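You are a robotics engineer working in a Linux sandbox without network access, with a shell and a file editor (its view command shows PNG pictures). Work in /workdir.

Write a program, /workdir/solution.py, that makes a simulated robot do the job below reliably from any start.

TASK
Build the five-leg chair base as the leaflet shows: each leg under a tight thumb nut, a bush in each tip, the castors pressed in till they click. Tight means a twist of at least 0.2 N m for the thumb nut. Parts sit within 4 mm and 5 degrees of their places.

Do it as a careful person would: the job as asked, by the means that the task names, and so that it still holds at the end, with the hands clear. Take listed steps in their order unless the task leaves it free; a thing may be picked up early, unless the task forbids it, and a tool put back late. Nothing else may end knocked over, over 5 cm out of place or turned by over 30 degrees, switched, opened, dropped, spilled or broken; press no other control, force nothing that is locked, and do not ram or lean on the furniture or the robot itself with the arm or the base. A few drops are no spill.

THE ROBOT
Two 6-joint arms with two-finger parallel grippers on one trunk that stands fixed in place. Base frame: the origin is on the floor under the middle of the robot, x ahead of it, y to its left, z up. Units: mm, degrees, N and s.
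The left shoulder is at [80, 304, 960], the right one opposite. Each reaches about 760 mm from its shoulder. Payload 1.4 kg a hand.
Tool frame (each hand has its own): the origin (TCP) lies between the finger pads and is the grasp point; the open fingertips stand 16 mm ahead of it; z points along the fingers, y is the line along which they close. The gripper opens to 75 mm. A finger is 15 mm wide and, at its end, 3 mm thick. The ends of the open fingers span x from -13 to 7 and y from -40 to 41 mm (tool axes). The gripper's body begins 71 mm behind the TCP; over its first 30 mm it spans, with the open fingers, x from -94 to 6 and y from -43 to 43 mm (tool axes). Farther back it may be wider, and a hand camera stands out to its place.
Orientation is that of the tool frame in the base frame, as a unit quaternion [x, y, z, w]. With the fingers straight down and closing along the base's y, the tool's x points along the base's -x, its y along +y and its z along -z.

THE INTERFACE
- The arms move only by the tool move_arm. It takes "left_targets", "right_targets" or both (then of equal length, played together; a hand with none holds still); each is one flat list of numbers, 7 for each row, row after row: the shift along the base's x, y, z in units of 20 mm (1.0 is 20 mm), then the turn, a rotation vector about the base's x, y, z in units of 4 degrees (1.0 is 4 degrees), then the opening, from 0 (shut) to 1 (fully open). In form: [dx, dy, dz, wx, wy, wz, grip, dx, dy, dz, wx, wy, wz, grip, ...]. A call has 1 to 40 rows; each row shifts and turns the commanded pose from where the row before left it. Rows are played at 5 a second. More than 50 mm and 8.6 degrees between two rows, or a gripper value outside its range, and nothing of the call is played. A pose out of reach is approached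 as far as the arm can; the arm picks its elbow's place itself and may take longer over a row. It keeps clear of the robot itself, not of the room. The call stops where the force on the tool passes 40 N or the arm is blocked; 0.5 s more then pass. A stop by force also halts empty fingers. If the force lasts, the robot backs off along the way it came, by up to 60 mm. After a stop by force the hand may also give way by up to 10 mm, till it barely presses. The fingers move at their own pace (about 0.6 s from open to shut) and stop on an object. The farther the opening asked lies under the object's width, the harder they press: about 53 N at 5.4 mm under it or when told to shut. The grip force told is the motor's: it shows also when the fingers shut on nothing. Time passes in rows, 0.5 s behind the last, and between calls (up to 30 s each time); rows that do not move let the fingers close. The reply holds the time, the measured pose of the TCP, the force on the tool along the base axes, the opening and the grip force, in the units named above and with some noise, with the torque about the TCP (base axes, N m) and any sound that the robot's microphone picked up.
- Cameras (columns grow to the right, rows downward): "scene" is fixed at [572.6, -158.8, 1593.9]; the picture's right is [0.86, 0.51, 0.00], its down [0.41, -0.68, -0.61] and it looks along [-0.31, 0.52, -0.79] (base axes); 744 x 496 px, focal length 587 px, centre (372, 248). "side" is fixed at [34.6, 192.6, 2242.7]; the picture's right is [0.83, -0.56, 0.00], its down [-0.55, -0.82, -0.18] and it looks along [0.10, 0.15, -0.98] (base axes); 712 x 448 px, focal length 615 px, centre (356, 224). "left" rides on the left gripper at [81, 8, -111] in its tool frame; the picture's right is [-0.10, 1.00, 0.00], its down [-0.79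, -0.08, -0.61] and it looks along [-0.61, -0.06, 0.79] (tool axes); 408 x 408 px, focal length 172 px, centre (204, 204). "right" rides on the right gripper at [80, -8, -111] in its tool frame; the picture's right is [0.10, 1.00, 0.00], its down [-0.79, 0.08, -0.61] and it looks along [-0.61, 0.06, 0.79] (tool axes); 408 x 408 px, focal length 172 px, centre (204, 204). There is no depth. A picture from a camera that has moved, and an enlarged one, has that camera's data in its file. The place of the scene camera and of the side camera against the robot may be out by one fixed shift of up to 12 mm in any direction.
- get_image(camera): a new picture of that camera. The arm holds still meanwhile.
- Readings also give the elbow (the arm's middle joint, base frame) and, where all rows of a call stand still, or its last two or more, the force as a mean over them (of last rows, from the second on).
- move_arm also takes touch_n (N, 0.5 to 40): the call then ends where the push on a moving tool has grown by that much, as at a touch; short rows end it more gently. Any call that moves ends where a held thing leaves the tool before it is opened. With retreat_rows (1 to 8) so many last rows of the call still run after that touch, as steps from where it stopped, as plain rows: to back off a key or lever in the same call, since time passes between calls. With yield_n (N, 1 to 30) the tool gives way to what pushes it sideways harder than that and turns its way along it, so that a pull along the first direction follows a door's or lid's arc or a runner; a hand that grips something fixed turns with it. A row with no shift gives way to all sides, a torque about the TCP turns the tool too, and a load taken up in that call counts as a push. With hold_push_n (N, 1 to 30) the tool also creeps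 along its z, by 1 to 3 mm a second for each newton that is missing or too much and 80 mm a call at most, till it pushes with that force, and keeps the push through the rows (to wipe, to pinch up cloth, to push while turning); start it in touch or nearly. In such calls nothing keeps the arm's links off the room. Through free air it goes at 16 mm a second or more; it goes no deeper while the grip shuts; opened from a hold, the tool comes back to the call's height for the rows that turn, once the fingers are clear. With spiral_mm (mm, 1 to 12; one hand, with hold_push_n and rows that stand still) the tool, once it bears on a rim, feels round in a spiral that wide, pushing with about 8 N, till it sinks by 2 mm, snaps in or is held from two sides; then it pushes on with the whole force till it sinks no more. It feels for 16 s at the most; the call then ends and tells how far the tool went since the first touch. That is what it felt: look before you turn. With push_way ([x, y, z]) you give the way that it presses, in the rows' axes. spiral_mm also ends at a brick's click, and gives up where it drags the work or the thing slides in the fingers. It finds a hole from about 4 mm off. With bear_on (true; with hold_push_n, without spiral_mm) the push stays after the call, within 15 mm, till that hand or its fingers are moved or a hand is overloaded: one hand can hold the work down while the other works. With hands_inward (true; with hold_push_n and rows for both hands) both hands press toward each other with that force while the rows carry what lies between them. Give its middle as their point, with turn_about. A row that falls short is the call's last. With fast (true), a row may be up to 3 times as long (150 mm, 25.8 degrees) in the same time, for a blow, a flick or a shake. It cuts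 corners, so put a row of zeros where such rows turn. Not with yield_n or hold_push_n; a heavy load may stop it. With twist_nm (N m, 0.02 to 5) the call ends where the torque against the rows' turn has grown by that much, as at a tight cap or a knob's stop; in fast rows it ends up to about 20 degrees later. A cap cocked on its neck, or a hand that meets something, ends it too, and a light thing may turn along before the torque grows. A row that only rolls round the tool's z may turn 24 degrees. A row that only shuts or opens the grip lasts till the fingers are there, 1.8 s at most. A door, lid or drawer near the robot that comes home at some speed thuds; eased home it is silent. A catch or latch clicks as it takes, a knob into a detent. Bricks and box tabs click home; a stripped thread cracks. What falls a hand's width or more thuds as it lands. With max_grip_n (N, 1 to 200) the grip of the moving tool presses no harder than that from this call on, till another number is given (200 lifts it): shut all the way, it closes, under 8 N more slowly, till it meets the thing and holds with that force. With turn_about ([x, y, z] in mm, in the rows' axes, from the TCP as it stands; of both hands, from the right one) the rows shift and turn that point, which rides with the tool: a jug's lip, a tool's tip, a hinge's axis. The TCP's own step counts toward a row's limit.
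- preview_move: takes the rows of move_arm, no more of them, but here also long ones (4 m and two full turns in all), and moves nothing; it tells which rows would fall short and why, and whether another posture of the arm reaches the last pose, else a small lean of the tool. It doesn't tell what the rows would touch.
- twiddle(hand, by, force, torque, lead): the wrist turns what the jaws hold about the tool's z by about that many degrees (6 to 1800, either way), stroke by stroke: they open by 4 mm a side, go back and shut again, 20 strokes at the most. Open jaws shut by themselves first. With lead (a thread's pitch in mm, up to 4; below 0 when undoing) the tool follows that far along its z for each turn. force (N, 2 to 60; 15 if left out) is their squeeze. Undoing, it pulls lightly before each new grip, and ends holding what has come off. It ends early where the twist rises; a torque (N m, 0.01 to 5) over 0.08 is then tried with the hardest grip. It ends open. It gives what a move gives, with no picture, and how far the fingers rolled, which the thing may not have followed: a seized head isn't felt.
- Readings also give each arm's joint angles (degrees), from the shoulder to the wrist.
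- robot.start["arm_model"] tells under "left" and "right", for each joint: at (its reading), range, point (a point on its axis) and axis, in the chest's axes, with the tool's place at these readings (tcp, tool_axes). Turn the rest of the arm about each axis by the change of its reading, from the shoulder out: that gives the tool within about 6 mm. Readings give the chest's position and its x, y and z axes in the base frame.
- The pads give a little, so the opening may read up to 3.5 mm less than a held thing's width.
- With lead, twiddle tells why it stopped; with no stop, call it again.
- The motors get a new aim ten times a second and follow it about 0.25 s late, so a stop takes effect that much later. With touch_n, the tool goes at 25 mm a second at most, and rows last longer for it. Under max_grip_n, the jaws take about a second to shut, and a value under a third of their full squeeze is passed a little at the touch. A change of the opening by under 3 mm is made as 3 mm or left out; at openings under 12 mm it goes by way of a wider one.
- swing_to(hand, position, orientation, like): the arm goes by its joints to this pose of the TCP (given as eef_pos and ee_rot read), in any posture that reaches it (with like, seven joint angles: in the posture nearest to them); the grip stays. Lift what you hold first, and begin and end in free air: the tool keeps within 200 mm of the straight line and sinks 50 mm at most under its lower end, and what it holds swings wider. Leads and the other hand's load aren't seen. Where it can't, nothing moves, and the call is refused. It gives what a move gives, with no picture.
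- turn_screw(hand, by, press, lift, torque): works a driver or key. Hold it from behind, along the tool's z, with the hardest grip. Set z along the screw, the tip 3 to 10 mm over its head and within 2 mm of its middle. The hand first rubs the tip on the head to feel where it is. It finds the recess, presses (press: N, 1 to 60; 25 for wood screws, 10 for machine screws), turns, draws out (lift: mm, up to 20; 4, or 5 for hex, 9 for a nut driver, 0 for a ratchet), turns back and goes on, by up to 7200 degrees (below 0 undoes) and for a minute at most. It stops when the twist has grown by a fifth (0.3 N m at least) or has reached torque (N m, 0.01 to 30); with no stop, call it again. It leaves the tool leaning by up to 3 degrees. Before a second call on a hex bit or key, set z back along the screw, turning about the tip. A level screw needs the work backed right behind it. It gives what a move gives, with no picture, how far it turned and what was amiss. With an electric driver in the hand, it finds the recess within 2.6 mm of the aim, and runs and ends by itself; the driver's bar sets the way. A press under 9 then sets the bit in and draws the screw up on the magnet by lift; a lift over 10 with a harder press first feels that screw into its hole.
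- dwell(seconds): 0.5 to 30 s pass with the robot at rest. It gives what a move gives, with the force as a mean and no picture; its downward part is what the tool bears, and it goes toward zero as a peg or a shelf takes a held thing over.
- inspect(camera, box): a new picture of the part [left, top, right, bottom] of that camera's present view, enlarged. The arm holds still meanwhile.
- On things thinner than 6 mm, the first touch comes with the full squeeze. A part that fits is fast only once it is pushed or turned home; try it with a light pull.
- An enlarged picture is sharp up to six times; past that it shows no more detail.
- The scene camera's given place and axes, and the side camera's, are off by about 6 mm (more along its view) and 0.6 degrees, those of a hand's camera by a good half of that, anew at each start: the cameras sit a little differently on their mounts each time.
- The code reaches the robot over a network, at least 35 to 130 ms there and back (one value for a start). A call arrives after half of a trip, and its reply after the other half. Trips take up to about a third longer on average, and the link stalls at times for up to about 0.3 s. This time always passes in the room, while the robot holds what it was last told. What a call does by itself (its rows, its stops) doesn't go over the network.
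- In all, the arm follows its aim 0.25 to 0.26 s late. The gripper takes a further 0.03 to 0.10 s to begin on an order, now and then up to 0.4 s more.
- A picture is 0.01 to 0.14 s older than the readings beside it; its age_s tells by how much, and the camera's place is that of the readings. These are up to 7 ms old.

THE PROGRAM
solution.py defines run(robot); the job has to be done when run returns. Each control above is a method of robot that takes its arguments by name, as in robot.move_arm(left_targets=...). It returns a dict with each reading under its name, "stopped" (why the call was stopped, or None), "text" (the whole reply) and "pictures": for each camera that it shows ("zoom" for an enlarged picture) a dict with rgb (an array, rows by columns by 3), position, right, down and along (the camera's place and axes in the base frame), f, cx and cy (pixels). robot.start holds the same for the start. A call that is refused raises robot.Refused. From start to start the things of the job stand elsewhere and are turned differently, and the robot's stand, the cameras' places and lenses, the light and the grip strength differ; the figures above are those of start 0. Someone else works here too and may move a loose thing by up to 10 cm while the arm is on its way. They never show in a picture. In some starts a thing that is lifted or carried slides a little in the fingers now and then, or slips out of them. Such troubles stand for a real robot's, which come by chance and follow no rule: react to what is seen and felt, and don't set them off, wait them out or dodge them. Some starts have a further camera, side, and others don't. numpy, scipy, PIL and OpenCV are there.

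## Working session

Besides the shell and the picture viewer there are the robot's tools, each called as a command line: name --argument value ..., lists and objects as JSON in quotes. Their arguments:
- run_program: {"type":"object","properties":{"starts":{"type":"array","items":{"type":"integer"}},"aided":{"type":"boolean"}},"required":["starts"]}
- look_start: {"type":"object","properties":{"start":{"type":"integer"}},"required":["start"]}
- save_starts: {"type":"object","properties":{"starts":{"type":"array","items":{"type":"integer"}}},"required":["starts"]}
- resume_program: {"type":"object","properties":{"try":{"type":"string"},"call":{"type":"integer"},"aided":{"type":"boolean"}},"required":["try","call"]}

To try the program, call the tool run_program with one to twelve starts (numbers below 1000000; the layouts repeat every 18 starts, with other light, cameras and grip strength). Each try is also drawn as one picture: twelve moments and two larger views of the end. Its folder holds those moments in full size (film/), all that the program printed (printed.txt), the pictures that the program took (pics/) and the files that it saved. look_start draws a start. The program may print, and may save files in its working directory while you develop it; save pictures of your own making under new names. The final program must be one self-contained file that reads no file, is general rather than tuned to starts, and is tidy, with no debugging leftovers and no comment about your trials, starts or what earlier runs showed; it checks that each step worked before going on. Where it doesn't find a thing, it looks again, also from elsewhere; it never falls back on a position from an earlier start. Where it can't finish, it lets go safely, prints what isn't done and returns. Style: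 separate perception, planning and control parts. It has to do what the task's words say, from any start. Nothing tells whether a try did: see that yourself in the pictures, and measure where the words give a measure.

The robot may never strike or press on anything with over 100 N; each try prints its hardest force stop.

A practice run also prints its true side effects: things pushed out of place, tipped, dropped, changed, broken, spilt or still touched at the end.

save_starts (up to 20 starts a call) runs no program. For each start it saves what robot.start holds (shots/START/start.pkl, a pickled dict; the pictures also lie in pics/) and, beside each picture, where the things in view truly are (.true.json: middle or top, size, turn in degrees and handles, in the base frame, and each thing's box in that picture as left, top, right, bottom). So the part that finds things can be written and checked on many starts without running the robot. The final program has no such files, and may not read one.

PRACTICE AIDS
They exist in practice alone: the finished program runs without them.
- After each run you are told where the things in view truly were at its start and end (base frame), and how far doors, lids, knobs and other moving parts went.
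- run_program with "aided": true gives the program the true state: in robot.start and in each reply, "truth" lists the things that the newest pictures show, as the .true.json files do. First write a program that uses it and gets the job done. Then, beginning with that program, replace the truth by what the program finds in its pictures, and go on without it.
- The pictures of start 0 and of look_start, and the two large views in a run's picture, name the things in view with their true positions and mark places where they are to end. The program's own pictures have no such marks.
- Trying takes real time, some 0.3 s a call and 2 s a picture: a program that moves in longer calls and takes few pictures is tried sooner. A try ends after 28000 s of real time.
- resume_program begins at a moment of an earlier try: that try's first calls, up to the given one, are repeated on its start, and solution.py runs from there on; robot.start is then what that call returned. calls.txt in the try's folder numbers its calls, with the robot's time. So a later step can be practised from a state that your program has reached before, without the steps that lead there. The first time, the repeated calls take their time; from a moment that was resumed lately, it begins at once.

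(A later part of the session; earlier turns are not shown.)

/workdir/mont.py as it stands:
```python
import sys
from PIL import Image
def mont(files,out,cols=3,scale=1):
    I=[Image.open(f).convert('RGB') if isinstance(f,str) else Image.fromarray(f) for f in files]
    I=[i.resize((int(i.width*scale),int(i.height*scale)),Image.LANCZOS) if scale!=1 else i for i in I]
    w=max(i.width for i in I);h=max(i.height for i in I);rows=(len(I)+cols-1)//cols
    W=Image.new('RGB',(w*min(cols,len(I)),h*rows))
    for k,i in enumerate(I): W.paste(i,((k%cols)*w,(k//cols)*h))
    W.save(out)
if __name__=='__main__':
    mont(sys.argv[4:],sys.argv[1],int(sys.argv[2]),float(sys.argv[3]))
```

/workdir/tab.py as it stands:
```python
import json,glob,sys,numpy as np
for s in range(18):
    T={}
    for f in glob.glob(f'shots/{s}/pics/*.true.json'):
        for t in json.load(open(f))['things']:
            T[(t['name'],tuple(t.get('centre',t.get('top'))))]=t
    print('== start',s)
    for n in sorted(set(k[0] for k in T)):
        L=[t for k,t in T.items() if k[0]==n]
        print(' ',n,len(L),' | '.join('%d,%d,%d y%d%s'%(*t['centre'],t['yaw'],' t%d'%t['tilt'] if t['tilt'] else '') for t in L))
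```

```bash
cd /workdir; cat m/20_models.py
```

```text
# =============================================================================
# Models of the parts
# =============================================================================

BOARD_HALF = np.array([205.0, 450.0])
BOARD_THICKNESS = 9.0
RACK_HEIGHT = 25.0
RACK_HOLES = [(-165.0 + 76 * k, -380.0, RACK_HEIGHT) for k in range(5)]
PEGS = [(-165.0 + 76 * k, -310.0, 0.0) for k in range(5)]
STUD_RADIUS = 58.0          # from the middle of the hub
STUD_TOP = 60.0
PAD_RADIUS = 185.0
CHANNEL_FLOOR = 26.0
LEG_HEIGHT = 22.0
LEG_HOLE, LEG_SOCKET = -60.7, 69.3
NUT_HEIGHT = 15.6
BUSH_BODY, BUSH_HEIGHT = 16.4, 21.6
CASTOR_STEM = 22.0
CASTOR_AXLE = np.array([16.2, 0.0, 32.0])
WHEEL_RADIUS, WHEEL_FACE = 25.0, 24.3


class Shape:
    """Solids of a part, and the edges by which it shows in a picture.

    A solid is a pose, half sizes and a flag: a box, or a cylinder along z.
    An outline is the pair of lines at which the side of a cylinder turns away.
    """

    def __init__(self):
        self.solids, self.outlines = [], []
        self.points, self.tangents = np.zeros((0, 3)), np.zeros((0, 3))
        self.frame = np.eye(4)

    def _edge(self, points, tangents):
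        self.points = np.r_[self.points, transform(self.frame, points)]
        self.tangents = np.r_[self.tangents, tangents @ self.frame[:3, :3].T]

    def line(self, start, end, count):
        start, end = np.array(start, float), np.array(end, float)
        shares = np.linspace(0, 1, count + 2)[1:-1, None]
        self._edge(start + shares * (end - start), np.tile(unit(end - start), (count, 1)))

    def circle(self, x, z, radius, count, arc=(0, 360)):
        angles = np.radians(arc[0] + (np.arange(count) + 0.5) * (arc[1] - arc[0]) / count)
        cos, sin, zero = np.cos(angles), np.sin(angles), np.zeros(count)
        self._edge(np.c_[x + radius * cos, radius * sin, z + zero], np.c_[-sin, cos, zero])

    def outline(self, x, z_range, radius, count):
        for z in np.linspace(*z_range, count + 2)[1:-1]:
            self.outlines.append(np.r_[transform(self.frame, [x, 0, z]), self.frame[:3, 2], radius])

    def block(self, x_range, y_range, z_range):
        low, high = np.array([x_range, y_range, z_range], float).T
        self.solids.append((self.frame @ shift(*(low + high) / 2), (high - low) / 2, False))

    def rod(self, x, z_range, radius):
        half = np.array([radius, radius, (z_range[1] - z_range[0]) / 2])
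        self.solids.append((self.frame @ shift(x, 0, sum(z_range) / 2), half, True))

    def box(self, x_range, y_range, z_range, counts):
        self.block(x_range, y_range, z_range)
        for y, z in itertools.product(y_range, z_range):
            self.line([x_range[0], y, z], [x_range[1], y, z], counts[0])
        for x, z in itertools.product(x_range, z_range):
            self.line([x, y_range[0], z], [x, y_range[1], z], counts[1])
        for x, y in itertools.product(x_range, y_range):
            self.line([x, y, z_range[0]], [x, y, z_range[1]], counts[2])

    def cylinder(self, x, z_range, radius, count, outline_count=3):
        self.rod(x, z_range, radius)
        self.outline(x, z_range, radius, outline_count)
        for z in z_range:
            self.circle(x, z, radius, count)

    def edges(self, eye):
        """Edge points and their tangents as seen from eye (in the shape's frame)."""
        if not self.outlines:
            return self.points, self.tangents
        outlines = np.array(self.outlines)
        centres, axes, radii = outlines[:, :3], outlines[:, 3:6], outlines[:, 6:]
        across = eye - centres
        across -= axes * (across * axes).sum(1, keepdims=True)
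        cos = np.minimum(radii / np.maximum(length(across), 1e-6)[:, None], 1.0)
        middle = centres + radii * cos * unit(across)
        aside = radii * np.sqrt(1 - cos ** 2) * np.cross(axes, unit(across))
        return np.r_[self.points, middle + aside, middle - aside], np.r_[self.tangents, axes, axes]


def board_shape():
    """The board with its rack and pegs; the origin is the middle of its top."""
    shape = Shape()
    x, y = BOARD_HALF
    shape.box((-x, x), (-y, y), (-BOARD_THICKNESS, 0), (40, 90, 0))
    shape.box((-185, 159), (-395, -365), (0, RACK_HEIGHT), (36, 5, 3))
    for hole, peg in zip(RACK_HOLES, PEGS):
        shape.frame = shift(*hole)
        shape.circle(0, 0, 5.6, 10)
        shape.frame = shift(*peg)
        shape.cylinder(0, (0, 9), 4.8, 8, 2)
    return shape


def hub_shape():
    """The hub on its star-shaped jig; the origin lies under its middle."""
    shape = Shape()
    for k in range(5):
        shape.frame = turn_z(72 * k)
        shape.block((30, 200), (-22, 22), (4, 15))
        shape.box((172.2, 197.8), (-18.8, 18.8), (15, 25.5), (5, 6, 2))
        shape.block((30, 87.7), (-16.6, 16.6), (15, CHANNEL_FLOOR))
        for z in (15, CHANNEL_FLOOR):
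            shape.line([87.7, -16.6, z], [87.7, 16.6, z], 5)
        for side in (-1, 1):
            shape.block((34, 87.7), sorted((13.6 * side, 16.6 * side)), (CHANNEL_FLOOR, 37.7))
            for z in (4, 15):
                shape.line([50, 21.8 * side, z], [200, 21.8 * side, z], 10)
            shape.line([45, 16.6 * side, 15], [87.7, 16.6 * side, 15], 5)
            shape.line([34, 16.6 * side, 37.7], [87.7, 16.6 * side, 37.7], 7)
            shape.line([87.7, 16.6 * side, 15], [87.7, 16.6 * side, 37.7], 3)
        shape.rod(STUD_RADIUS, (CHANNEL_FLOOR, STUD_TOP - 1), 3.9)
        shape.outline(STUD_RADIUS, (CHANNEL_FLOOR, STUD_TOP - 2), 3.9, 7)
        shape.circle(STUD_RADIUS, STUD_TOP, 2.9, 6)
        shape.circle(0, CHANNEL_FLOOR, 46, 3, (22, 50))
    shape.frame = np.eye(4)
    shape.rod(0, (0, CHANNEL_FLOOR), 46)
    shape.rod(0, (CHANNEL_FLOOR, 47.4), 29.6)
    shape.circle(0, 47.4, 29.6, 36)
    shape.circle(0, 47.4, 25.0, 36)
    return shape


def leg_shape():
    """A leg along x with the socket at +x; the origin is under its middle."""
    shape = Shape()
    shape.block((-83.5, LEG_SOCKET), (-12.3, 12.3), (0, LEG_HEIGHT))
    shape.rod(LEG_SOCKET, (0, LEG_HEIGHT), 14.2)
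    shape.outline(LEG_SOCKET, (0, LEG_HEIGHT), 14.2, 4)
    for z in (0, LEG_HEIGHT):
        for y in (-12.3, 12.3):
            shape.line([-83.5, y, z], [61, y, z], 18)
        shape.line([-83.5, -12.3, z], [-83.5, 12.3, z], 6)
        shape.circle(LEG_SOCKET, z, 14.2, 18, (-120, 120))
        shape.circle(LEG_HOLE, z, 4.4, 12)
    for y in (-12.3, 12.3):
        shape.line([-83.5, y, 0], [-83.5, y, LEG_HEIGHT], 4)
    shape.circle(LEG_SOCKET, LEG_HEIGHT, 8.5, 20)
    return shape


def nut_shape():
    """A thumb nut, collar down; the origin is the middle of its foot."""
    shape = Shape()
    shape.cylinder(0, (5.3, NUT_HEIGHT), 13.0, 28, 4)
    shape.cylinder(0, (0, 5.3), 8.2, 14, 2)
    for z in (0, NUT_HEIGHT):
        shape.circle(0, z, 4.25, 14)
    return shape


def bush_shape():
    """A bush, flange up; the origin is the middle of its foot."""
    shape = Shape()
    shape.cylinder(0, (BUSH_BODY, BUSH_HEIGHT), 12.0, 28, 2)
    shape.rod(0, (0, BUSH_BODY), 8.1)
    shape.outline(0, (0, BUSH_BODY), 8.1, 6)
    shape.circle(0, 0, 8.1, 18)
    for z in (0, BUSH_HEIGHT):
        shape.circle(0, z, 5.5, 14)
    return shape


def castor_shape():
    """A castor, stem down and axle along y; the origin is the root of the stem."""
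    shape = Shape()
    shape.rod(0, (-CASTOR_STEM, 0), 5.3)
    shape.outline(0, (-CASTOR_STEM + 2, 0), 5.3, 8)
    shape.circle(0, -CASTOR_STEM, 3.8, 8)
    shape.rod(0, (0, 34), 8.3)
    shape.outline(0, (1, 30), 8.3, 8)
    shape.circle(0, 1, 8.3, 14)
    for side in (-1, 1):
        shape.frame = shift(*CASTOR_AXLE) @ turn_x(90 * side)
        shape.rod(0, (9.6, WHEEL_FACE), WHEEL_RADIUS - 0.8)
        shape.outline(0, (11, 23), WHEEL_RADIUS, 3)
        shape.circle(0, 9.6, WHEEL_RADIUS - 0.8, 32)
        shape.circle(0, WHEEL_FACE, WHEEL_RADIUS - 0.8, 32)
        shape.circle(0, WHEEL_FACE, 16.5, 16)
        shape.rod(0, (0, 9.6), 21.3)
        shape.outline(0, (0, 7), 21.3, 2)
    return shape


SHAPES = {"board": board_shape(), "hub": hub_shape(), "leg": leg_shape(), "nut": nut_shape(),
          "bush": bush_shape(), "castor": castor_shape()}


class Body:
    """A thing in the room: its kind and its pose."""

    def __init__(self, kind, pose):
        self.kind, self.shape, self.pose = kind, SHAPES[kind], np.array(pose)

    @property
    def position(self):
        return self.pose[:3, 3]

    def solids(self):
        return [(self.pose @ pose, half, is_round) for pose, half, is_round in self.shape.solids]


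# =============================================================================
# Model of the arms
# =============================================================================

MIRROR = {"left": -1, "right": 1}
JOINT_LOW = np.array([-148.0, -88.0, 2.0, -88.0, 2.0, -118.0])
JOINT_HIGH = np.array([173.0, 118.0, 175.0, 88.0, 178.0, 118.0])
UPPER_ARM, FOREARM, WRIST_LINK = 264.0, (-60.0, 245.0), 74.0
WRIST_TO_TCP = np.array([44.0, 0.0, 166.3])
FINGERTIP = 16.0
FULL_OPENING = 75.0
FINGERS_DOWN = turn_y(180)


def shoulder(side):
    return np.array([60.0, -300.0 * MIRROR[side], 960.0])


def link_poses(side, joints):
    """Poses of the six links and of the tool for one or many sets of joint angles."""
    q, mirror = np.moveaxis(np.asarray(joints, float), -1, 0), MIRROR[side]
    steps = [shift(*shoulder(side)) @ turn_z(mirror * q[0]),
             shift(20) @ turn_y(q[1]),
             shift(z=UPPER_ARM) @ turn_y(q[2]),
             shift(FOREARM[0], 0, FOREARM[1]) @ turn_y(q[3]),
             shift(z=WRIST_LINK) @ turn_x(mirror * (q[4] - 90)),
             turn_z(mirror * q[5]),
             shift(*WRIST_TO_TCP)]
    return list(itertools.accumulate(steps, np.matmul))


def forward(side, joints):
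    return link_poses(side, joints)[-1]


def backward(side, tool):
    """Joint angles for one or many tool poses; NaN where the arm is too short."""
    mirror = MIRROR[side]
    wrist = transform(tool, -WRIST_TO_TCP) - shoulder(side)
    swing = heading(wrist)
    local = turn_z(-swing) @ tool
    lean = -np.degrees(np.arcsin(np.clip(local[..., 1, 2], -1, 1)))
    pitch = np.degrees(np.arctan2(local[..., 0, 2], local[..., 2, 2])) % 360
    roll = heading((inverse(turn_y(pitch) @ turn_x(lean)) @ local)[..., :3, 0])
    out = length(wrist[..., :2]) - 20 - WRIST_LINK * np.sin(np.radians(pitch))
    up = wrist[..., 2] - WRIST_LINK * np.cos(np.radians(pitch))
    forearm = np.hypot(*FOREARM)
    cos = (out ** 2 + up ** 2 - UPPER_ARM ** 2 - forearm ** 2) / (2 * UPPER_ARM * forearm)
    bend = np.arccos(np.where(abs(cos) <= 1, cos, np.nan))
    lift = np.degrees(np.arctan2(out, up)
                      - np.arctan2(forearm * np.sin(bend), UPPER_ARM + forearm * np.cos(bend)))
    elbow = np.degrees(bend + np.arctan2(-FOREARM[0], FOREARM[1]))
    return np.stack([mirror * swing, lift, elbow, pitch - lift - elbow,
                     90 + mirror * lean, mirror * roll], -1)


def joint_axes(side, links):
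    mirror = MIRROR[side]
    columns = [(2, mirror), (1, 1), (1, 1), (1, 1), (0, mirror), (2, mirror)]
    return np.array([sign * link[:3, column] for link, (column, sign) in zip(links, columns)])


def jacobian(side, joints, point=None):
    """Shift of a point on the tool (mm) and turn of the tool (degrees) for a degree of each joint."""
    links = link_poses(side, joints)
    axes = joint_axes(side, links)
    point = links[6][:3, 3] if point is None else point
    levers = point - np.array([link[:3, 3] for link in links[:6]])
    return np.c_[np.radians(np.cross(axes, levers)), axes].T


def gravity_torques(side, joints):
    """Rough torques (N m) that the arm's own weight puts on its joints."""
    links = link_poses(side, joints)
    axes, torques = joint_axes(side, links), np.zeros(6)
    masses = [(1.2, [0, 0, 132]), (1.0, [-50, 0, 122]), (0.45, [-50, 0, 60]), (0.4, [0, 0, 0]),
              (0.7, [5, 0, 75])]
    for index, (mass, centre) in enumerate(masses, 1):
        levers = transform(links[index], centre) - np.array([link[:3, 3] for link in links[:index + 1]])
        torques[:index + 1] += (np.cross(levers, -9.81e-3 * mass * UP) * axes[:index + 1]).sum(1)
    return torques


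FINGER_PROFILE = [(16, -6, 3), (0, -21, 6), (-20, -44, 11), (-36, -66, 16), (-48, -100, 22), (-68, -100, 24)]
FINGER_FRONT = 6.0          # each row above: z, the heel's x and the thickness there


def hand_hulls(opening):
    """The fingers and the gripper's body as convex pieces (corner points in the tool frame)."""
    pieces = []
    for side, pair in itertools.product((-1, 1), zip(FINGER_PROFILE, FINGER_PROFILE[1:])):
        pieces.append([(x, side * (opening / 2 + y), z) for z, heel, thickness in pair
                       for x in (heel, FINGER_FRONT) for y in (0, thickness)])
    pieces.append(list(itertools.product((-94, 7), (-46, 46), (-90, -56))))
    pieces.append(list(itertools.product((-74, -14), (-31, 31), (-200, -90))))
    return [np.array(piece, float) for piece in pieces]
```

```bash
cd /workdir; cat m/30_vision.py; cat dev.py; cat src/xlib.py
```

```text
# =============================================================================
# Perception: fitting models to the edges in pictures
# =============================================================================

class Camera:
    """The pose of a camera (x right, y down, z ahead), shared by its pictures."""

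    def __init__(self, pose):
        self.pose = np.array(pose)

    @property
    def position(self):
        return self.pose[:3, 3]


def stated_camera_pose(picture):
    axes = np.array([picture["right"], picture["down"], picture["along"]], float).T
    return make_pose(picture["position"], Rotation.from_matrix(axes).as_matrix())


class View:
    """One picture, with its brightness and warmth (red over blue) on a log scale."""

    def __init__(self, picture, camera):
        self.camera, self.rgb = camera, picture["rgb"]
        self.focal, self.centre = picture["f"], np.array([picture["cx"], picture["cy"]])
        self.size = np.array(self.rgb.shape[1::-1])
        logs = np.log(self.rgb.astype(np.float32) + 20)
        channels = np.dstack([logs.mean(2), 1.2 * (logs[..., 0] - logs[..., 2])])
        self.channels = cv2.GaussianBlur(channels, (0, 0), 0.7)
        self.hidden = np.zeros(self.rgb.shape[:2], np.uint8)

    def local(self, points):
        return (points - self.camera.position) @ self.camera.pose[:3, :3]

    def project(self, points):
        """Pixel places of points; those behind the camera land far outside."""
        local = self.local(points)
        return self.centre + self.focal * local[..., :2] / np.maximum(local[..., 2:], 1e-3)

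    def on_level(self, pixels, height):
        """The points at that height which show at these pixels."""
        flat = (np.asarray(pixels, float) - self.centre) / self.focal
        rays = np.concatenate([flat, np.ones_like(flat[..., :1])], -1) @ self.camera.pose[:3, :3].T
        drop = np.minimum(rays[..., 2:], -1e-3)
        return self.camera.position + rays * (height - self.camera.position[2]) / drop

    def scale(self, point):
        """Pixels to a millimetre at that point."""
        return self.focal / max(self.local(point)[2], 20.0)

    def shows(self, pixels, border=0):
        inside = ((pixels >= border) & (pixels < self.size - border)).all(-1)
        cells = np.where(inside[..., None], pixels, 0).astype(int)
        return inside & (self.hidden[cells[..., 1], cells[..., 0]] == 0)

    def sample(self, image, pixels):
        """Values of an image of this view's size at pixel places (rows of places)."""
        places = np.clip(pixels - 0.5, -1e4, 1e4).astype(np.float32)
        return cv2.remap(image, places[..., 0], places[..., 1], cv2.INTER_LINEAR,
                         borderMode=cv2.BORDER_REPLICATE)

    def hide(self, corners, margin):
        """Marks the convex hull of these points, widened by margin (mm), as hidden."""
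        corners = corners[self.local(corners)[:, 2] > 15]
        if len(corners) >= 3:
            hull = cv2.convexHull(np.clip(self.project(corners), -3e4, 3e4).astype(np.int32))
            cv2.fillConvexPoly(self.hidden, hull, 1)
            cv2.polylines(self.hidden, [hull], True, 1,
                          int(np.clip(2 * margin * self.scale(corners.mean(0)), 1, 200)))


def blocked(points, eye, solids):
    """Which of the points lie behind or inside one of the solids, seen from eye."""
    result = np.zeros(len(points), bool)
    rays = eye - points
    sights = unit(rays)
    for pose, half, is_round in solids:
        offsets = pose[:3, 3] - points
        along = np.maximum((offsets * sights).sum(1), 0)
        near = np.flatnonzero(~result & ((offsets ** 2).sum(1) - along ** 2 < half @ half))
        if not len(near):
            continue
        starts, ways = -offsets[near] @ pose[:3, :3], rays[near] @ pose[:3, :3]
        ways[abs(ways) < 1e-9] = 1e-9
        size = half - 0.2
        ends = np.stack([(-size - starts) / ways, (size - starts) / ways])
        enter, leave = ends.min(0).max(1), ends.max(0).min(1)
        if is_round:
            a, b = (ways[:, :2] ** 2).sum(1), (starts[:, :2] * ways[:, :2]).sum(1)
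            root = np.sqrt(np.maximum(b * b - a * ((starts[:, :2] ** 2).sum(1) - size[0] ** 2), 0))
            enter, leave = np.maximum(enter, (-b - root) / a), np.minimum(leave, (root - b) / a)
        result[near] = (leave > np.maximum(enter, 0)) & (enter < 1)
    return result


def visible_edges(view, body, solids):
    """Edge points and tangents of a body, in its own frame, that show in a view."""
    points, tangents = body.shape.edges(transform(inverse(body.pose), view.camera.position))
    placed = transform(body.pose, points)
    keep = np.flatnonzero(view.shows(view.project(placed), 3))
    keep = keep[~blocked(placed[keep], view.camera.position, solids)]
    return points[keep], tangents[keep]


def edge_normals(view, points, tangents):
    pixels = view.project(points)
    along = unit(view.project(points + 0.1 * tangents) - pixels)
    return pixels, along, np.stack([-along[..., 1], along[..., 0]], -1)


def match_edges(view, points, tangents, reach):
    """For each model point the edge within reach (pixels) across it: place, normal, weight."""
    pixels, along, normals = edge_normals(view, points, tangents)
    steps = np.arange(-reach - 1, reach + 1.1, 0.5)
    lines = pixels[:, None] + steps[:, None] * normals[:, None]
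    profiles = sum(view.sample(view.channels, lines + aside * along[:, None]) for aside in (-1.5, 0, 1.5)) / 3
    slopes, steps = length(profiles[:, 2:] - profiles[:, :-2]), steps[2:-2]
    before, middle, after = slopes[:, :-2], slopes[:, 1:-1], slopes[:, 2:]
    merit = (middle >= before) * (middle >= after) * np.sqrt(middle) * np.exp(-1.4 * (steps / reach) ** 2)
    best = np.arange(len(points)), merit.argmax(1)
    bend = np.minimum(before[best] - 2 * middle[best] + after[best], -1e-9)
    offsets = steps[best[1]] + np.clip(0.25 * (before[best] - after[best]) / bend, -0.5, 0.5)
    weights = np.clip((middle[best] - 0.02) / 0.05, 0, 1) * (merit[best] > 0)
    return pixels + offsets[:, None] * normals, normals, weights


def loosely(shift_mm, turn_deg):
    return np.diag([shift_mm] * 3 + [turn_deg] * 3).astype(float)


def sliding(shift_mm, turn_deg):
    return np.diag([shift_mm, shift_mm, 0, 0, 0, turn_deg]).astype(float)


class Fit:
    """Moves cameras and bodies until the bodies' edges lie on those in the views.

    freedom maps each camera or body that may move to a 6 x 6 matrix whose columns
    are its likely shifts and turns. Bodies under screens only hide others.
    """

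    EDGE_NOISE = 0.6

    def __init__(self, views, bodies, freedom, reaches, screens=()):
        self.views, self.bodies = views, bodies
        self.screens = [body for body in screens if body not in bodies]
        self.columns = {thing: slice(6 * k, 6 * k + 6) for k, thing in enumerate(freedom)}
        self.freedom, self.starts = freedom, {thing: thing.pose for thing in freedom}
        self.state = np.zeros(6 * len(freedom))
        self.information = np.eye(len(self.state))
        for number, reach in enumerate(reaches):
            if number % 2 == 0:
                self._choose_edges()
            matches = self._match(reach)
            for _ in range(3 if freedom else 0):
                self._step(matches, reach)
        self._rate(self._match(2.5))

    def _choose_edges(self):
        solids = [solid for body in self.bodies + self.screens for solid in body.solids()]
        edges = [(view, body, *visible_edges(view, body, solids))
                 for view in self.views for body in self.bodies]
        self.edges = [entry for entry in edges if len(entry[2])]

    def _match(self, reach):
        return [match_edges(view, transform(body.pose, points), tangents @ body.pose[:3, :3].T, reach)
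                for view, body, points, tangents in self.edges]

    def _step(self, matches, reach):
        information, pull = np.eye(len(self.state)), self.state.copy()
        for (view, body, points, _), (places, normals, weights) in zip(self.edges, matches):
            placed = transform(body.pose, points)
            local = view.local(placed)
            misses = ((view.project(placed) - places) * normals).sum(1)
            slopes = np.c_[normals, -(normals * local[:, :2]).sum(1) / local[:, 2]]
            slopes = (slopes * view.focal / local[:, 2:]) @ view.camera.pose[:3, :3].T
            rows = np.zeros((len(points), len(self.state)))
            for thing, sign in ((body, 1), (view.camera, -1)):
                if thing in self.freedom:
                    turns = np.radians(np.cross(placed - thing.position, slopes))
                    rows[:, self.columns[thing]] = sign * np.c_[slopes, turns] @ self.freedom[thing]
            weights = weights / (1 + (misses / max(0.6, reach / 4)) ** 2) / self.EDGE_NOISE ** 2
            information += rows.T @ (rows * weights[:, None])
            pull += rows.T @ (weights * misses)
        self.state -= np.linalg.solve(information, pull)
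        self.information = information
        for thing, start in self.starts.items():
            thing.pose = nudge(self.freedom[thing] @ self.state[self.columns[thing]], start[:3, 3]) @ start

    def _rate(self, matches):
        self.seen = {body: 0 for body in self.bodies}
        self.hits = {body: 0.0 for body in self.bodies}
        for (view, body, points, _), (places, _, weights) in zip(self.edges, matches):
            misses = length(view.project(transform(body.pose, points)) - places)
            tolerance = 0.9 + 0.2 * view.scale(body.position)
            self.seen[body] += len(points)
            self.hits[body] += (weights * (misses < tolerance)).sum()

    def support(self, body=None):
        """The share of a body's visible edge points (or of all) that lie on an edge."""
        bodies = self.bodies if body is None else [body]
        return sum(self.hits[b] for b in bodies) / max(sum(self.seen[b] for b in bodies), 1)

    def covariance(self, thing):
        columns, freedom = self.columns[thing], self.freedom[thing]
        return freedom @ np.linalg.inv(self.information)[columns, columns] @ freedom.T

import glob,pickle,numpy as np,cv2,os
from mont import mont
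np.set_printoptions(precision=2,suppress=True,linewidth=170)
def source(upto='99'):
    return ''.join(open(f).read() for f in sorted(glob.glob('/workdir/m/*.py')) if os.path.basename(f)[:2]<=upto)
_src=source();open('/workdir/v/_all.py','w').write(_src)
exec(compile(_src,'/workdir/v/_all.py','exec'))
def overlay(view,bodies,scale=1,screens=(),mask=True):
    im=view.rgb.copy()
    if mask: im[view.hidden>0]=(im[view.hidden>0]*.7+np.array([0,50,0])).astype(np.uint8)
    im=cv2.resize(im,None,fx=scale,fy=scale,interpolation=cv2.INTER_CUBIC);S=[s for b in list(bodies)+list(screens) for s in b.solids()]
    col={'board':(0,255,255),'hub':(255,0,255),'leg':(0,255,0),'nut':(255,0,0),'bush':(0,0,255),'castor':(255,255,0)}
    for b in bodies:
        P,_=visible_edges(view,b,S)
        for u in view.project(transform(b.pose,P))*scale-.5: cv2.circle(im,(int(u[0]*16),int(u[1]*16)),14,col.get(b.kind,(255,0,0)),-1,cv2.LINE_AA,4)
    return im
def pictures(run):
    log=pickle.load(open(f'/workdir/runs/{run}/log.pkl','rb'));out=[];state=dict(log[0][2])
    for i,(name,k,r) in enumerate(log):
        state.update(r)
        if name in('get_image','inspect'):
            pic=r['pictures'][k['camera'] if name=='get_image' else 'zoom'];out.append(dict(i=i,camera=k['camera'],zoom=name=='inspect',pic=dict(pic),state=dict(state)))
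    return log,out
def read_pose(st,a): return make_pose(st[a+'_eef_pos'],Rotation.from_quat(st[a+'_ee_rot']).as_matrix())
import numpy as np, pickle, time
from scipy.spatial.transform import Rotation as Rot
np.set_printoptions(precision=2,suppress=True,linewidth=170)
def Rz(a): a=np.radians(a);c,s=np.cos(a),np.sin(a); return np.array([[c,-s,0],[s,c,0],[0,0,1]])
def Ry(a): a=np.radians(a);c,s=np.cos(a),np.sin(a); return np.array([[c,0,s],[0,1,0],[-s,0,c]])
def Rx(a): a=np.radians(a);c,s=np.cos(a),np.sin(a); return np.array([[1,0,0],[0,c,-s],[0,s,c]])
def rv(R): return Rot.from_matrix(R).as_rotvec(degrees=True)
def mat(v): return Rot.from_rotvec(v,degrees=True).as_matrix()
SG={'left':-1,'right':1}
LO=np.array([-148,-88,2,-88,2,-118.]);HI=np.array([173,118,175,88,178,118.])
def frames(side,q):
    sg=SG[side];out=[]
    R=Rz(sg*q[0]);p=np.array([60,-300.*sg,960]);out.append((p,R))
    p=p+R@[20,0,0];R=R@Ry(q[1]);out.append((p,R))
    p=p+R@[0,0,264];R=R@Ry(q[2]);out.append((p,R))
    p=p+R@[-60,0,245];R=R@Ry(q[3]);out.append((p,R))
    p=p+R@[0,0,74];R=R@Rx(sg*(q[4]-90));out.append((p,R))
    R=R@Rz(sg*q[5]);out.append((p,R))
    p=p+R@[44,0,166.3];out.append((p,R))
    return out
def fk(side,q): return frames(side,q)[-1]
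def ik(side,p,R):
    sg=SG[side];W=p-R@[44,0,166.3]-[60,-300.*sg,960]
    h=np.degrees(np.arctan2(W[1],W[0]));Rl=Rz(-h)@R;z=Rl[:,2]
    b=-np.degrees(np.arcsin(np.clip(z[1],-1,1)));pit=np.degrees(np.arctan2(z[0],z[2]))%360
    M=(Ry(pit)@Rx(b)).T@Rl;c=np.degrees(np.arctan2(M[1,0],M[0,0]))
    r=np.hypot(W[0],W[1])-20-74*np.sin(np.radians(pit));zz=W[2]-74*np.cos(np.radians(pit))
    d=np.hypot(r,zz);L2=np.hypot(60,245);ce=(d*d-264**2-L2**2)/(2*264*L2)
    if abs(ce)>1: return None
    e=np.arccos(ce);q2=np.degrees(np.arctan2(r,zz)-np.arctan2(L2*np.sin(e),264+L2*np.cos(e)));q3=np.degrees(e+np.arctan2(60,245))
    return np.array([sg*h,q2,q3,pit-q2-q3,90+sg*b,sg*c])
DOWN=np.diag([-1.,1,-1])
def pose(yaw,tilt=0,tdir=None):
    """camera lies toward yaw+180; fingers lean by tilt toward heading tdir"""
    if tdir is None: tdir=yaw
    return Rz(tdir)@Ry(-tilt)@Rz(yaw-tdir)@DOWN
class X:
    def __init__(s,robot):
        s.r=robot;s.last=dict(robot.start);s.log=[('start',{},robot.start)];s.cmd={};s.g={}
        for a in SG: s.cmd[a]=s.read(a);s.g[a]=s.last[a+'_grip_width']/75 if s.last[a+'_finger_force']<2 else 0.
        for a in SG: s.g[a]=min(1,s.g[a])
    def read(s,a): return np.array(s.last[a+'_eef_pos']),Rot.from_quat(s.last[a+'_ee_rot']).as_matrix()
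    def q(s,a): return np.delete(s.last[a+'_joint angles'],2)
    def call(s,name,**k):
        t=time.time();r=getattr(s.r,name)(**k);s.dt=time.time()-t;s.last.update({a:b for a,b in r.items()});s.log.append((name,k,r));return r
    def rows(s,a,p,R,step=30,ang=7,g=None,n=None,start=None):
        p0,R0=start or s.cmd[a];d=np.array(p,float)-p0;w=rv(R@R0.T)
        if g is not None: s.g[a]=g
        n=n or max(1,int(np.ceil(max(np.linalg.norm(d)/step,np.linalg.norm(w)/ang))))
        return [list(d/n/20)+list(w/n/4)+[s.g[a]] for _ in range(n)]
    def go(s,a,p,R=None,step=30,ang=7,g=None,rest=0,n=None,rel=False,**k):
        if rel: s.cmd[a]=s.read(a)
        if R is None: R=s.cmd[a][1]
        rows=s.rows(a,p,R,step,ang,g,n)+[[0]*6+[s.g[a]]]*rest
        for i in range(0,len(rows),40):
            r=s.call('move_arm',**{a+'_targets':[float(v) for row in rows[i:i+40] for v in row]},**k)
        s.cmd[a]=(np.array(p,float),R)
        return r
    def show(s,a,tag=''):
        p,R=s.read(a);cp,cR=s.cmd[a];L=s.last
        print(tag,'t%.1f'%L['time_s'],'p',p,'err',p-cp,rv(R@cR.T),'F',L[a+'_contact_force'],'M',L[a+'_moment'],'w',L[a+'_grip_width'],L[a+'_finger_force'],'q',s.q(a),L['stopped'],'rt%.1f'%s.dt)
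    def extra(s):
        import re
        return [l for l in s.last['text'].split('\n') if not re.match(r'(left_|right_|chest|time_s)',l)]
    def pic(s,cam): return s.call('get_image',camera=cam)['pictures'][cam]
    def zoom(s,cam,box): return s.call('inspect',camera=cam,box=[float(b) for b in box])['pictures']['zoom']
    def zoom_at(s,cam,pic,P,rad):
        u=proj(pic,np.array(P,float));h=rad*pic['f']/np.linalg.norm(P-pic['position']);H,W=pic['rgb'].shape[:2]
        box=[max(0,u[0]-h),max(0,u[1]-h),min(W,u[0]+h),min(H,u[1]+h)]
        if box[2]-box[0]<10 or box[3]-box[1]<10: return None
        return s.zoom(cam,box)
    def save(s,name='log.pkl'): pickle.dump(s.log,open(name,'wb'))
def proj(c,P):
    d=P-c['position'];z=d@c['along']
    return np.stack([c['cx']+c['f']*(d@c['right'])/z,c['cy']+c['f']*(d@c['down'])/z],-1)
def jrows(x,a,Q):
    rows=[]
    for q in Q:
        p,R=fk(a,q);p0,R0=x.cmd[a];rows.append(list((p-p0)/20)+list(rv(R@R0.T)/4)+[x.g[a]]);x.cmd[a]=(p,R)
    return rows
def jplay(x,a,Q,**k):
    rows=jrows(x,a,Q)
    for i in range(0,len(rows),40): r=x.call('move_arm',**{a+'_targets':[float(v) for row in rows[i:i+40] for v in row]},**k)
    return r
def jgo(x,a,q,g=None,speed=1.,rest=0):
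    q0=ik(a,*x.cmd[a]);n=1
    while True:
        P=[fk(a,q0+(q-q0)*k/n) for k in range(n+1)]
        if all(np.linalg.norm(P[k+1][0]-P[k][0])<45*speed and np.linalg.norm(rv(P[k+1][1]@P[k][1].T))<8*speed for k in range(n)): break
        n+=1
    if g is not None: x.g[a]=g
    return jplay(x,a,[q0+(q-q0)*k/n for k in range(1,n+1)]+[q]*rest)
def qr(x,a): return ik(a,*x.read(a))
```

View /workdir/start0/pics/000_scene.png

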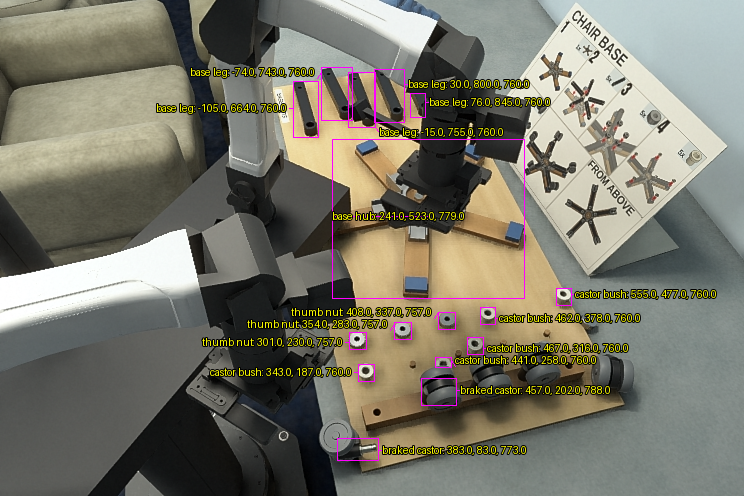

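```bash
cd /workdir; cat fit5.py fit6.py; cat exp3.py; python3 tab.py | head -150
```

```text
import sys;sys.path.insert(0,'src');sys.argv=sys.argv[:1]
from geo import *
from fit4 import axes,grav
for run in ['007_start3','007_start16']:
    log=pickle.load(open(f'runs/{run}/log.pkl','rb'))
    for a in SG:
        L=[]
        for i,(n,k,r) in enumerate(log):
            if 'qcmd' in k and a+'_targets' in k and log[i+1][0]=='dwell':
                st=log[i+1][2];q=ik(a,np.array(st[a+'_eef_pos']),Rot.from_quat(st[a+'_ee_rot']).as_matrix());F=frames(a,q);A=axes(a,F)
                q1=ik(a,np.array(r[a+'_eef_pos']),Rot.from_quat(r[a+'_ee_rot']).as_matrix())
                f=np.array(st[a+'_contact_force']);M=np.array(st[a+'_moment'])
                tau=np.array([A[j]@(np.cross(F[6][0]-F[j][0],f)/1000+M) for j in range(6)]);L.append(np.r_[k['qcmd']-q,tau,grav(a,q),k['qcmd']-k['q0'],k['qcmd']-q1])
        L=np.array(L)
        print(run,a)
        for j in range(6):
            c=np.polyfit(L[:,j],L[:,6+j],1);big=abs(L[:,18+j])>4;lag=(L[:,j]*np.sign(L[:,18+j]))[big];lag1=(L[:,24+j]*np.sign(L[:,18+j]))[big]
            print(' j',j+1,'Nm/rad %.1f off %.2f res %.2f'%(-c[0]*57.3,c[1],np.std(L[:,6+j]-np.polyval(c,L[:,j]))),'lag %.2f sd %.2f'%(lag.mean(),lag.std()),'first %.2f sd %.2f'%(lag1.mean(),lag1.std()),'vs grav',np.polyfit(abs(L[big,12+j])+1e-6*np.arange(big.sum()),lag,1) if j else '')
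print(log[5][2]['text'])
import sys;sys.path.insert(0,'src')
from geo import *
from mont import mont
import fit2
G,D=pickle.load(open('fit2.pkl','rb'));G['Cdr']=17.
run='007_start16'
log,pics=pictures('runs/'+run);T=log[0][2]['truth'];h=np.array(T[0]['centre'])-[0,0,30]
O={o['i']:o for o in pickle.load(open(f'runs/{run}/pnp.pkl','rb'))}
p=[p for p in pics if p['i']==5][0];print(p['camera'])
V=[dict(p,hub=h,pivot=h,group='s',truth=T,d0=D['006_start16scene'])];bundle(V,fit2.build,G,[],[(3,0),(2,0)]);c=V[0]['cam']
def rect(c,o,y,sc=4):
    R=o['R']@mat([-.27,-.09,1.26]).T;P=o['p']-R@[-3,1,-.2]
    X,Z=np.meshgrid(np.arange(-140,120,1/sc),np.arange(-260,30,1/sc));u=proj(c,P+np.stack([X,X*0+y,Z],-1)@R.T).astype(np.float32)-.5
    im=cv2.remap(c['rgb'],u[...,0],u[...,1],cv2.INTER_CUBIC);im=(255*(im/255.)**.6).astype(np.uint8)
    for x in range(-140,120,20): cv2.line(im,((x+140)*sc,0),((x+140)*sc,2000),(255,255,0) if x else (255,0,0),1);cv2.putText(im,str(x),((x+140)*sc,12),0,.45,(255,0,0))
    for z in range(-260,30,20): cv2.line(im,(0,(z+260)*sc),(2000,(z+260)*sc),(255,255,0) if z else (255,0,0),1);cv2.putText(im,str(z),(0,(z+260)*sc),0,.45,(255,0,0))
    return im
print(O[4]['R'].T@(c['position']-O[4]['p']))
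a=rect(c,O[4],37.5,8)[180*8:,:160*8];b=rect(c,O[4],0,3)
mont([a[:,200:],b],'v/a.png',2)
def jgo(x,a,q,g=None,speed=1.):
    q0=ik(a,*x.cmd[a]);n=1
    while True:
        P=[fk(a,q0+(q-q0)*k/n) for k in range(n+1)]
        if all(np.linalg.norm(P[k+1][0]-P[k][0])<45*speed and np.linalg.norm(rv(P[k+1][1]@P[k][1].T))<8*speed for k in range(n)): break
        n+=1
    if g is not None: x.g[a]=g
    rows=[list((P[k+1][0]-P[k][0])/20)+list(rv(P[k+1][1]@P[k][1].T)/4)+[x.g[a]] for k in range(n)]
    for i in range(0,len(rows),40): x.call('move_arm',**{a+'_targets':[float(v) for row in rows[i:i+40] for v in row]})
    x.cmd[a]=P[-1];x.log[-1][1]['qcmd']=q;x.log[-1][1]['q0']=q0
def run(robot):
    x=X(robot);T=robot.start['truth'];rng=np.random.default_rng(1)
    hub=np.array(T[0]['centre'])
    jgo(x,'right',ik('right',np.array([250,-520,1000]),pose(-40)))
    a='left'
    for yaw,g in [(25,1),(25,0),(115,0),(115,1),(115,.35),(-65,.35)]:
        jgo(x,a,ik(a,np.array([380,420,900]),pose(yaw)),g=g);x.call('dwell',seconds=.5)
        x.pic(a)
        for cam in('scene','side'): x.zoom_at(cam,robot.start['pictures'][cam],x.read(a)[0]+[0,0,80],150)
    x.g[a]=1
    for a,yr in(('left',(50,500)),('right',(-220,50))):
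        n=0
        while n<24:
            p=np.array([rng.uniform(320,560),rng.uniform(*yr),rng.uniform(870,930)]);h=np.degrees(np.arctan2(p[1]+300*SG[a],p[0]-60))
            R=pose(h+rng.uniform(-100,100),rng.choice([0,0,20,35]),h+rng.uniform(-40,40));q=ik(a,p,R)
            if q is None or (q<LO+8).any() or (q>HI-4).any() or q[2]<35 or (p+R@[81,0,-111])[2]<900: continue
            n+=1;jgo(x,a,q);x.call('dwell',seconds=.5);x.show(a);x.pic(a)
        jgo(x,a,ik(a,np.array([250,-520*SG[a],1000]),pose(-40*SG[a])))
    x.save()
== start 0
  base hub 1 241,523,779 y-45
  base leg 5 -105,664,760 y-45 | -74,743,760 y-40 | -15,755,760 y-45 | 30,800,760 y-45 | 76,845,760 y-45
  braked castor 2 383,83,773 y125 t103 | 457,202,788 y45 t3
  castor bush 5 343,187,760 y-45 | 467,316,760 y-121 | 441,258,760 y-156 | 555,477,760 y115 | 462,378,760 y104
  thumb nut 3 301,230,757 y-45 | 354,283,757 y-45 | 408,337,757 y-45
== start 1
  base hub 1 490,200,779 y-90
  base leg 5 345,544,760 y-90 | 405,527,760 y91 | 473,544,760 y-90 | 537,544,760 y-90 | 601,544,760 y-90
  braked castor 2 337,-162,783 y-85 t8 | 416,-180,788 y0 t3
  castor bush 5 294,-105,760 y-20 | 468,-72,760 y-31 | 357,-100,760 y-84 | 710,-40,750 y-120 t77 | 633,-75,760 y-15
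  thumb nut 3 325,-50,757 y-90 | 413,-45,757 y-100 | 488,-131,757 y-124
== start 2
  base hub 1 490,200,779 y-90
  base leg 5 345,544,760 y-90 | 409,544,760 y-90 | 473,544,760 y-90 | 537,544,760 y-90 | 619,524,760 y-79
  braked castor 2 263,-369,762 y173 t90 | 416,-180,788 y0 t3
  castor bush 5 303,-97,760 y-64 | 442,-122,760 y122 | 483,-99,760 y-1 | 721,-126,751 y-5 | 659,-113,760 y157
  thumb nut 3 343,-41,757 y128 | 408,-38,757 y-60 | 502,-26,757 y-1
== start 3
  base hub 1 490,200,779 y-90
  base leg 5 345,544,760 y-90 | 409,544,760 y-90 | 473,544,760 y-90 | 537,544,760 y-90 | 601,544,760 y-90
  braked castor 2 364,-258,765 y160 t52 | 416,-180,788 y0 t3
  castor bush 5 325,-110,760 y-90 | 401,-110,760 y-90 | 465,-94,760 y167 | 672,-89,760 y146 | 756,-71,751 y-50
  thumb nut 3 345,-52,757 y162 | 403,-30,757 y166 | 477,-50,757 y-90
== start 4
  base hub 1 490,200,779 y-90
  base leg 5 345,544,760 y-90 | 409,544,760 y-90 | 473,544,760 y-90 | 537,544,760 y-90 | 601,544,760 y-90
  braked castor 2 340,-180,788 y0 t3 | 447,-213,777 y40 t95
  castor bush 5 325,-110,760 y-90 | 374,-96,760 y12 | 483,-130,760 y-59 | 548,-25,760 y98 | 636,-29,760 y71
  thumb nut 3 325,-50,757 y-90 | 379,-38,757 y83 | 477,-50,757 y-90
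== start 5
  base hub 1 490,200,779 y-90
  base leg 5 345,544,760 y-90 | 409,544,760 y-90 | 473,544,760 y-90 | 537,544,760 y-90 | 618,499,760 y-94
  braked castor 2 433,-319,762 y-131 t90 | 416,-180,788 y0 t3
  castor bush 5 336,-27,760 y-3 | 360,-147,760 y40 | 747,-195,751 y67 | 536,-137,760 y71 | 583,-44,760 y-148
  thumb nut 3 293,-61,757 y-94 | 401,-50,757 y-90 | 477,-50,757 y-90
== start 6
  base hub 1 490,250,779 y-90
  base leg 5 345,594,760 y-90 | 409,594,760 y-90 | 473,594,760 y-90 | 537,594,760 y-90 | 601,594,760 y-90
  braked castor 2 296,-175,773 y5 t90 | 416,-130,788 y0 t3
  castor bush 5 325,-60,760 y-90 | 660,-149,760 y172 | 429,-74,760 y45 | 553,-60,760 y-90 | 511,-72,760 y-23
  thumb nut 3 325,0,757 y-90 | 411,16,757 y-17 | 462,4,757 y40
== start 7
  base hub 1 490,250,779 y-90
  base leg 5 345,594,760 y-90 | 409,594,760 y-90 | 473,594,760 y-90 | 537,594,760 y-90 | 601,594,760 y-90
  braked castor 2 326,-199,772 y139 t85 | 416,-130,788 y0 t3
  castor bush 5 340,-55,760 y-65 | 401,-60,760 y-90 | 451,-75,760 y129 | 568,-22,760 y-6 | 745,-28,751 y8
  thumb nut 3 325,0,757 y-90 | 408,-15,757 y179 | 490,-16,757 y-132
== start 8
  base hub 1 490,200,779 y-90
  base leg 5 408,427,760 y-1 | 349,530,760 y40 | 473,544,760 y-90 | 537,544,760 y-90 | 618,568,760 y78
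  braked castor 2 270,-132,760 y86 t44 | 414,-178,788 y10 t1
  castor bush 5 306,-81,760 y-18 | 367,-85,760 y49 | 477,-109,760 y-99 | 719,-149,750 y-73 t77 | 684,-40,760 y95
  thumb nut 3 294,-38,757 y144 | 426,-40,757 y-52 | 489,-42,757 y14
== start 9
  base hub 1 490,200,779 y-90
  base leg 5 345,544,760 y-90 | 409,544,760 y-90 | 474,535,760 y106 | 537,544,760 y-90 | 601,544,760 y-90
  braked castor 2 552,-279,758 y-13 t47 | 416,-180,788 y0 t3
  castor bush 5 325,-110,760 y-90 | 401,-110,760 y-90 | 456,-133,760 y-141 | 671,-27,760 y23 | 561,-98,760 y70
  thumb nut 3 325,-50,757 y-90 | 401,-50,757 y-90 | 477,-50,757 y-90
== start 10
  base hub 1 490,250,779 y-90
  base leg 5 345,594,760 y-90 | 409,594,760 y-90 | 473,594,760 y-90 | 537,594,760 y-90 | 595,621,760 y-92
  braked castor 2 461,-210,770 y64 t76 | 416,-130,788 y0 t3
  castor bush 5 349,-53,760 y-78 | 409,-80,760 y124 | 477,-60,760 y-90 | 528,-60,760 y-61 | 759,-92,751 y-40
  thumb nut 3 325,0,757 y-90 | 376,6,757 y-55 | 455,-13,757 y-31
== start 11
  base hub 1 490,200,779 y-90
  base leg 5 345,544,760 y-90 | 409,544,760 y-90 | 473,544,760 y-90 | 537,544,760 y-90 | 601,544,760 y-90
  braked castor 2 605,-286,768 y170 t114 | 416,-180,788 y0 t3
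  castor bush 5 348,-97,760 y116 | 403,-135,760 y-108 | 447,-70,760 y148 | 726,-153,751 y-33 | 598,-117,760 y-166
  thumb nut 3 331,-26,757 y165 | 401,-50,757 y-90 | 496,-56,757 y-114
== start 12
  base hub 1 480,208,779 y-89
  base leg 5 330,550,760 y-89 | 397,530,760 y-75 | 458,552,760 y-89 | 522,553,760 y-89 | 586,554,760 y-89
  braked castor 2 331,-285,762 y-113 t90 | 411,-173,788 y1 t3
  castor bush 5 290,-96,760 y39 | 378,-88,760 y-50 | 471,-102,760 y-89 | 663,-49,760 y-91 | 671,-83,760 y-38
  thumb nut 3 299,-27,757 y-170 | 425,-121,757 y-66 | 391,-29,757 y-174
== start 13
  base hub 1 490,200,779 y-90
  base leg 5 345,544,760 y-90 | 409,544,760 y-90 | 473,544,760 y-90 | 537,544,760 y-90 | 601,544,760 y-90
  braked castor 2 327,-318,762 y-102 t90 | 403,-158,783 y-106 t8
  castor bush 5 325,-110,760 y-90 | 434,-86,760 y12 | 477,-110,760 y-90 | 714,-100,750 y102 t77 | 656,-73,760 y-178
  thumb nut 3 305,-58,757 y47 | 384,-39,757 y-130 | 505,-31,757 y71
== start 14
  base hub 1 490,200,779 y-90
  base leg 5 345,544,760 y-90 | 409,544,760 y-90 | 473,544,760 y-90 | 553,562,760 y-93 | 601,544,760 y-90
  braked castor 2 340,-180,788 y0 t3 | 416,-180,788 y0 t3
  castor bush 5 310,-109,760 y-117 | 377,-109,760 y138 | 459,-123,760 y-113 | 750,-60,751 y-167 | 720,4,750 y119 t77
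  thumb nut 3 319,-63,757 y-179 | 376,-60,757 y-33 | 444,-40,757 y-16
== start 15
  base hub 1 490,200,779 y-90
  base leg 5 343,550,760 y-85 | 409,544,760 y-90 | 473,544,760 y-90 | 537,544,760 y-90 | 601,544,760 y-90
  braked castor 2 404,-403,762 y28 t90 | 416,-180,788 y0 t3
  castor bush 5 325,-110,760 y-90 | 371,-80,760 y41 | 443,-126,760 y145 | 588,-135,760 y-61 | 511,-117,760 y95
  thumb nut 3 325,-50,757 y-90 | 429,-51,757 y-73 | 477,-50,757 y-90
== start 16
  base hub 1 540,150,779 y-90
  base leg 5 395,494,760 y-90 | 468,473,760 y95 | 523,494,760 y-90 | 587,494,760 y-90 | 651,494,760 y-90
  braked castor 2 499,-370,762 y-131 t90 | 466,-230,788 y0 t3
  castor bush 5 375,-160,760 y-90 | 429,-142,760 y43 | 530,-186,760 y94 | 694,-83,760 y91 | 653,-129,760 y178
  thumb nut 3 375,-100,757 y-90 | 437,-80,757 y22 | 517,-95,757 y-58
== start 17
  base hub 1 392,252,779 y3
  base leg 5 295,594,760 y-90 | 359,594,760 y-90 | 415,589,760 y80 | 487,594,760 y-90 | 551,594,760 y-90
  braked castor 2 296,-225,762 y-118 t66 | 366,-130,788 y0 t3
  castor bush 5 242,-47,760 y-154 | 351,-60,760 y-90 | 439,-43,760 y165 | 704,-16,751 y-106 | 548,-55,760 y107
  thumb nut 3 288,-3,757 y-16 | 375,13,757 y-58 | 427,0,757 y-90
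```

```bash
cd /workdir; ls shots/3 shots/3/pics; ls runs/006_start3 runs/006_start3/pics | head -60; python3 mont.py v/a.png 2 1 shots/8/pics/000_scene.png shots/14/pics/000_scene.png shots/16/pics/000_scene.png shots/17/pics/000_scene.png
```

```text
shots/3:
pics
start.pkl

shots/3/pics:
000_left.json
000_left.png
000_left.true.json
000_right.json
000_right.png
000_right.true.json
000_scene.json
000_scene.png
000_scene.true.json
000_side.json
000_side.png
000_side.true.json
runs/006_start3:
calls.txt
film
film.png
log.pkl
pics
printed.txt
solution.py

runs/006_start3/pics:
000_left.json
000_left.png
000_right.json
000_right.png
000_scene.json
000_scene.png
000_side.json
000_side.png
003_scene.json
003_scene.png
004_zoom.json
004_zoom.png
005_zoom.json
005_zoom.png
006_zoom.json
006_zoom.png
007_zoom.json
007_zoom.png
008_zoom.json
008_zoom.png
009_zoom.json
009_zoom.png
010_zoom.json
010_zoom.png
011_zoom.json
011_zoom.png
012_side.json
012_side.png
013_zoom.json
013_zoom.png
014_zoom.json
014_zoom.png
015_zoom.json
015_zoom.png
016_zoom.json
016_zoom.png
017_zoom.json
017_zoom.png
018_zoom.json
018_zoom.png
019_zoom.json
019_zoom.png
020_zoom.json
020_zoom.png
```

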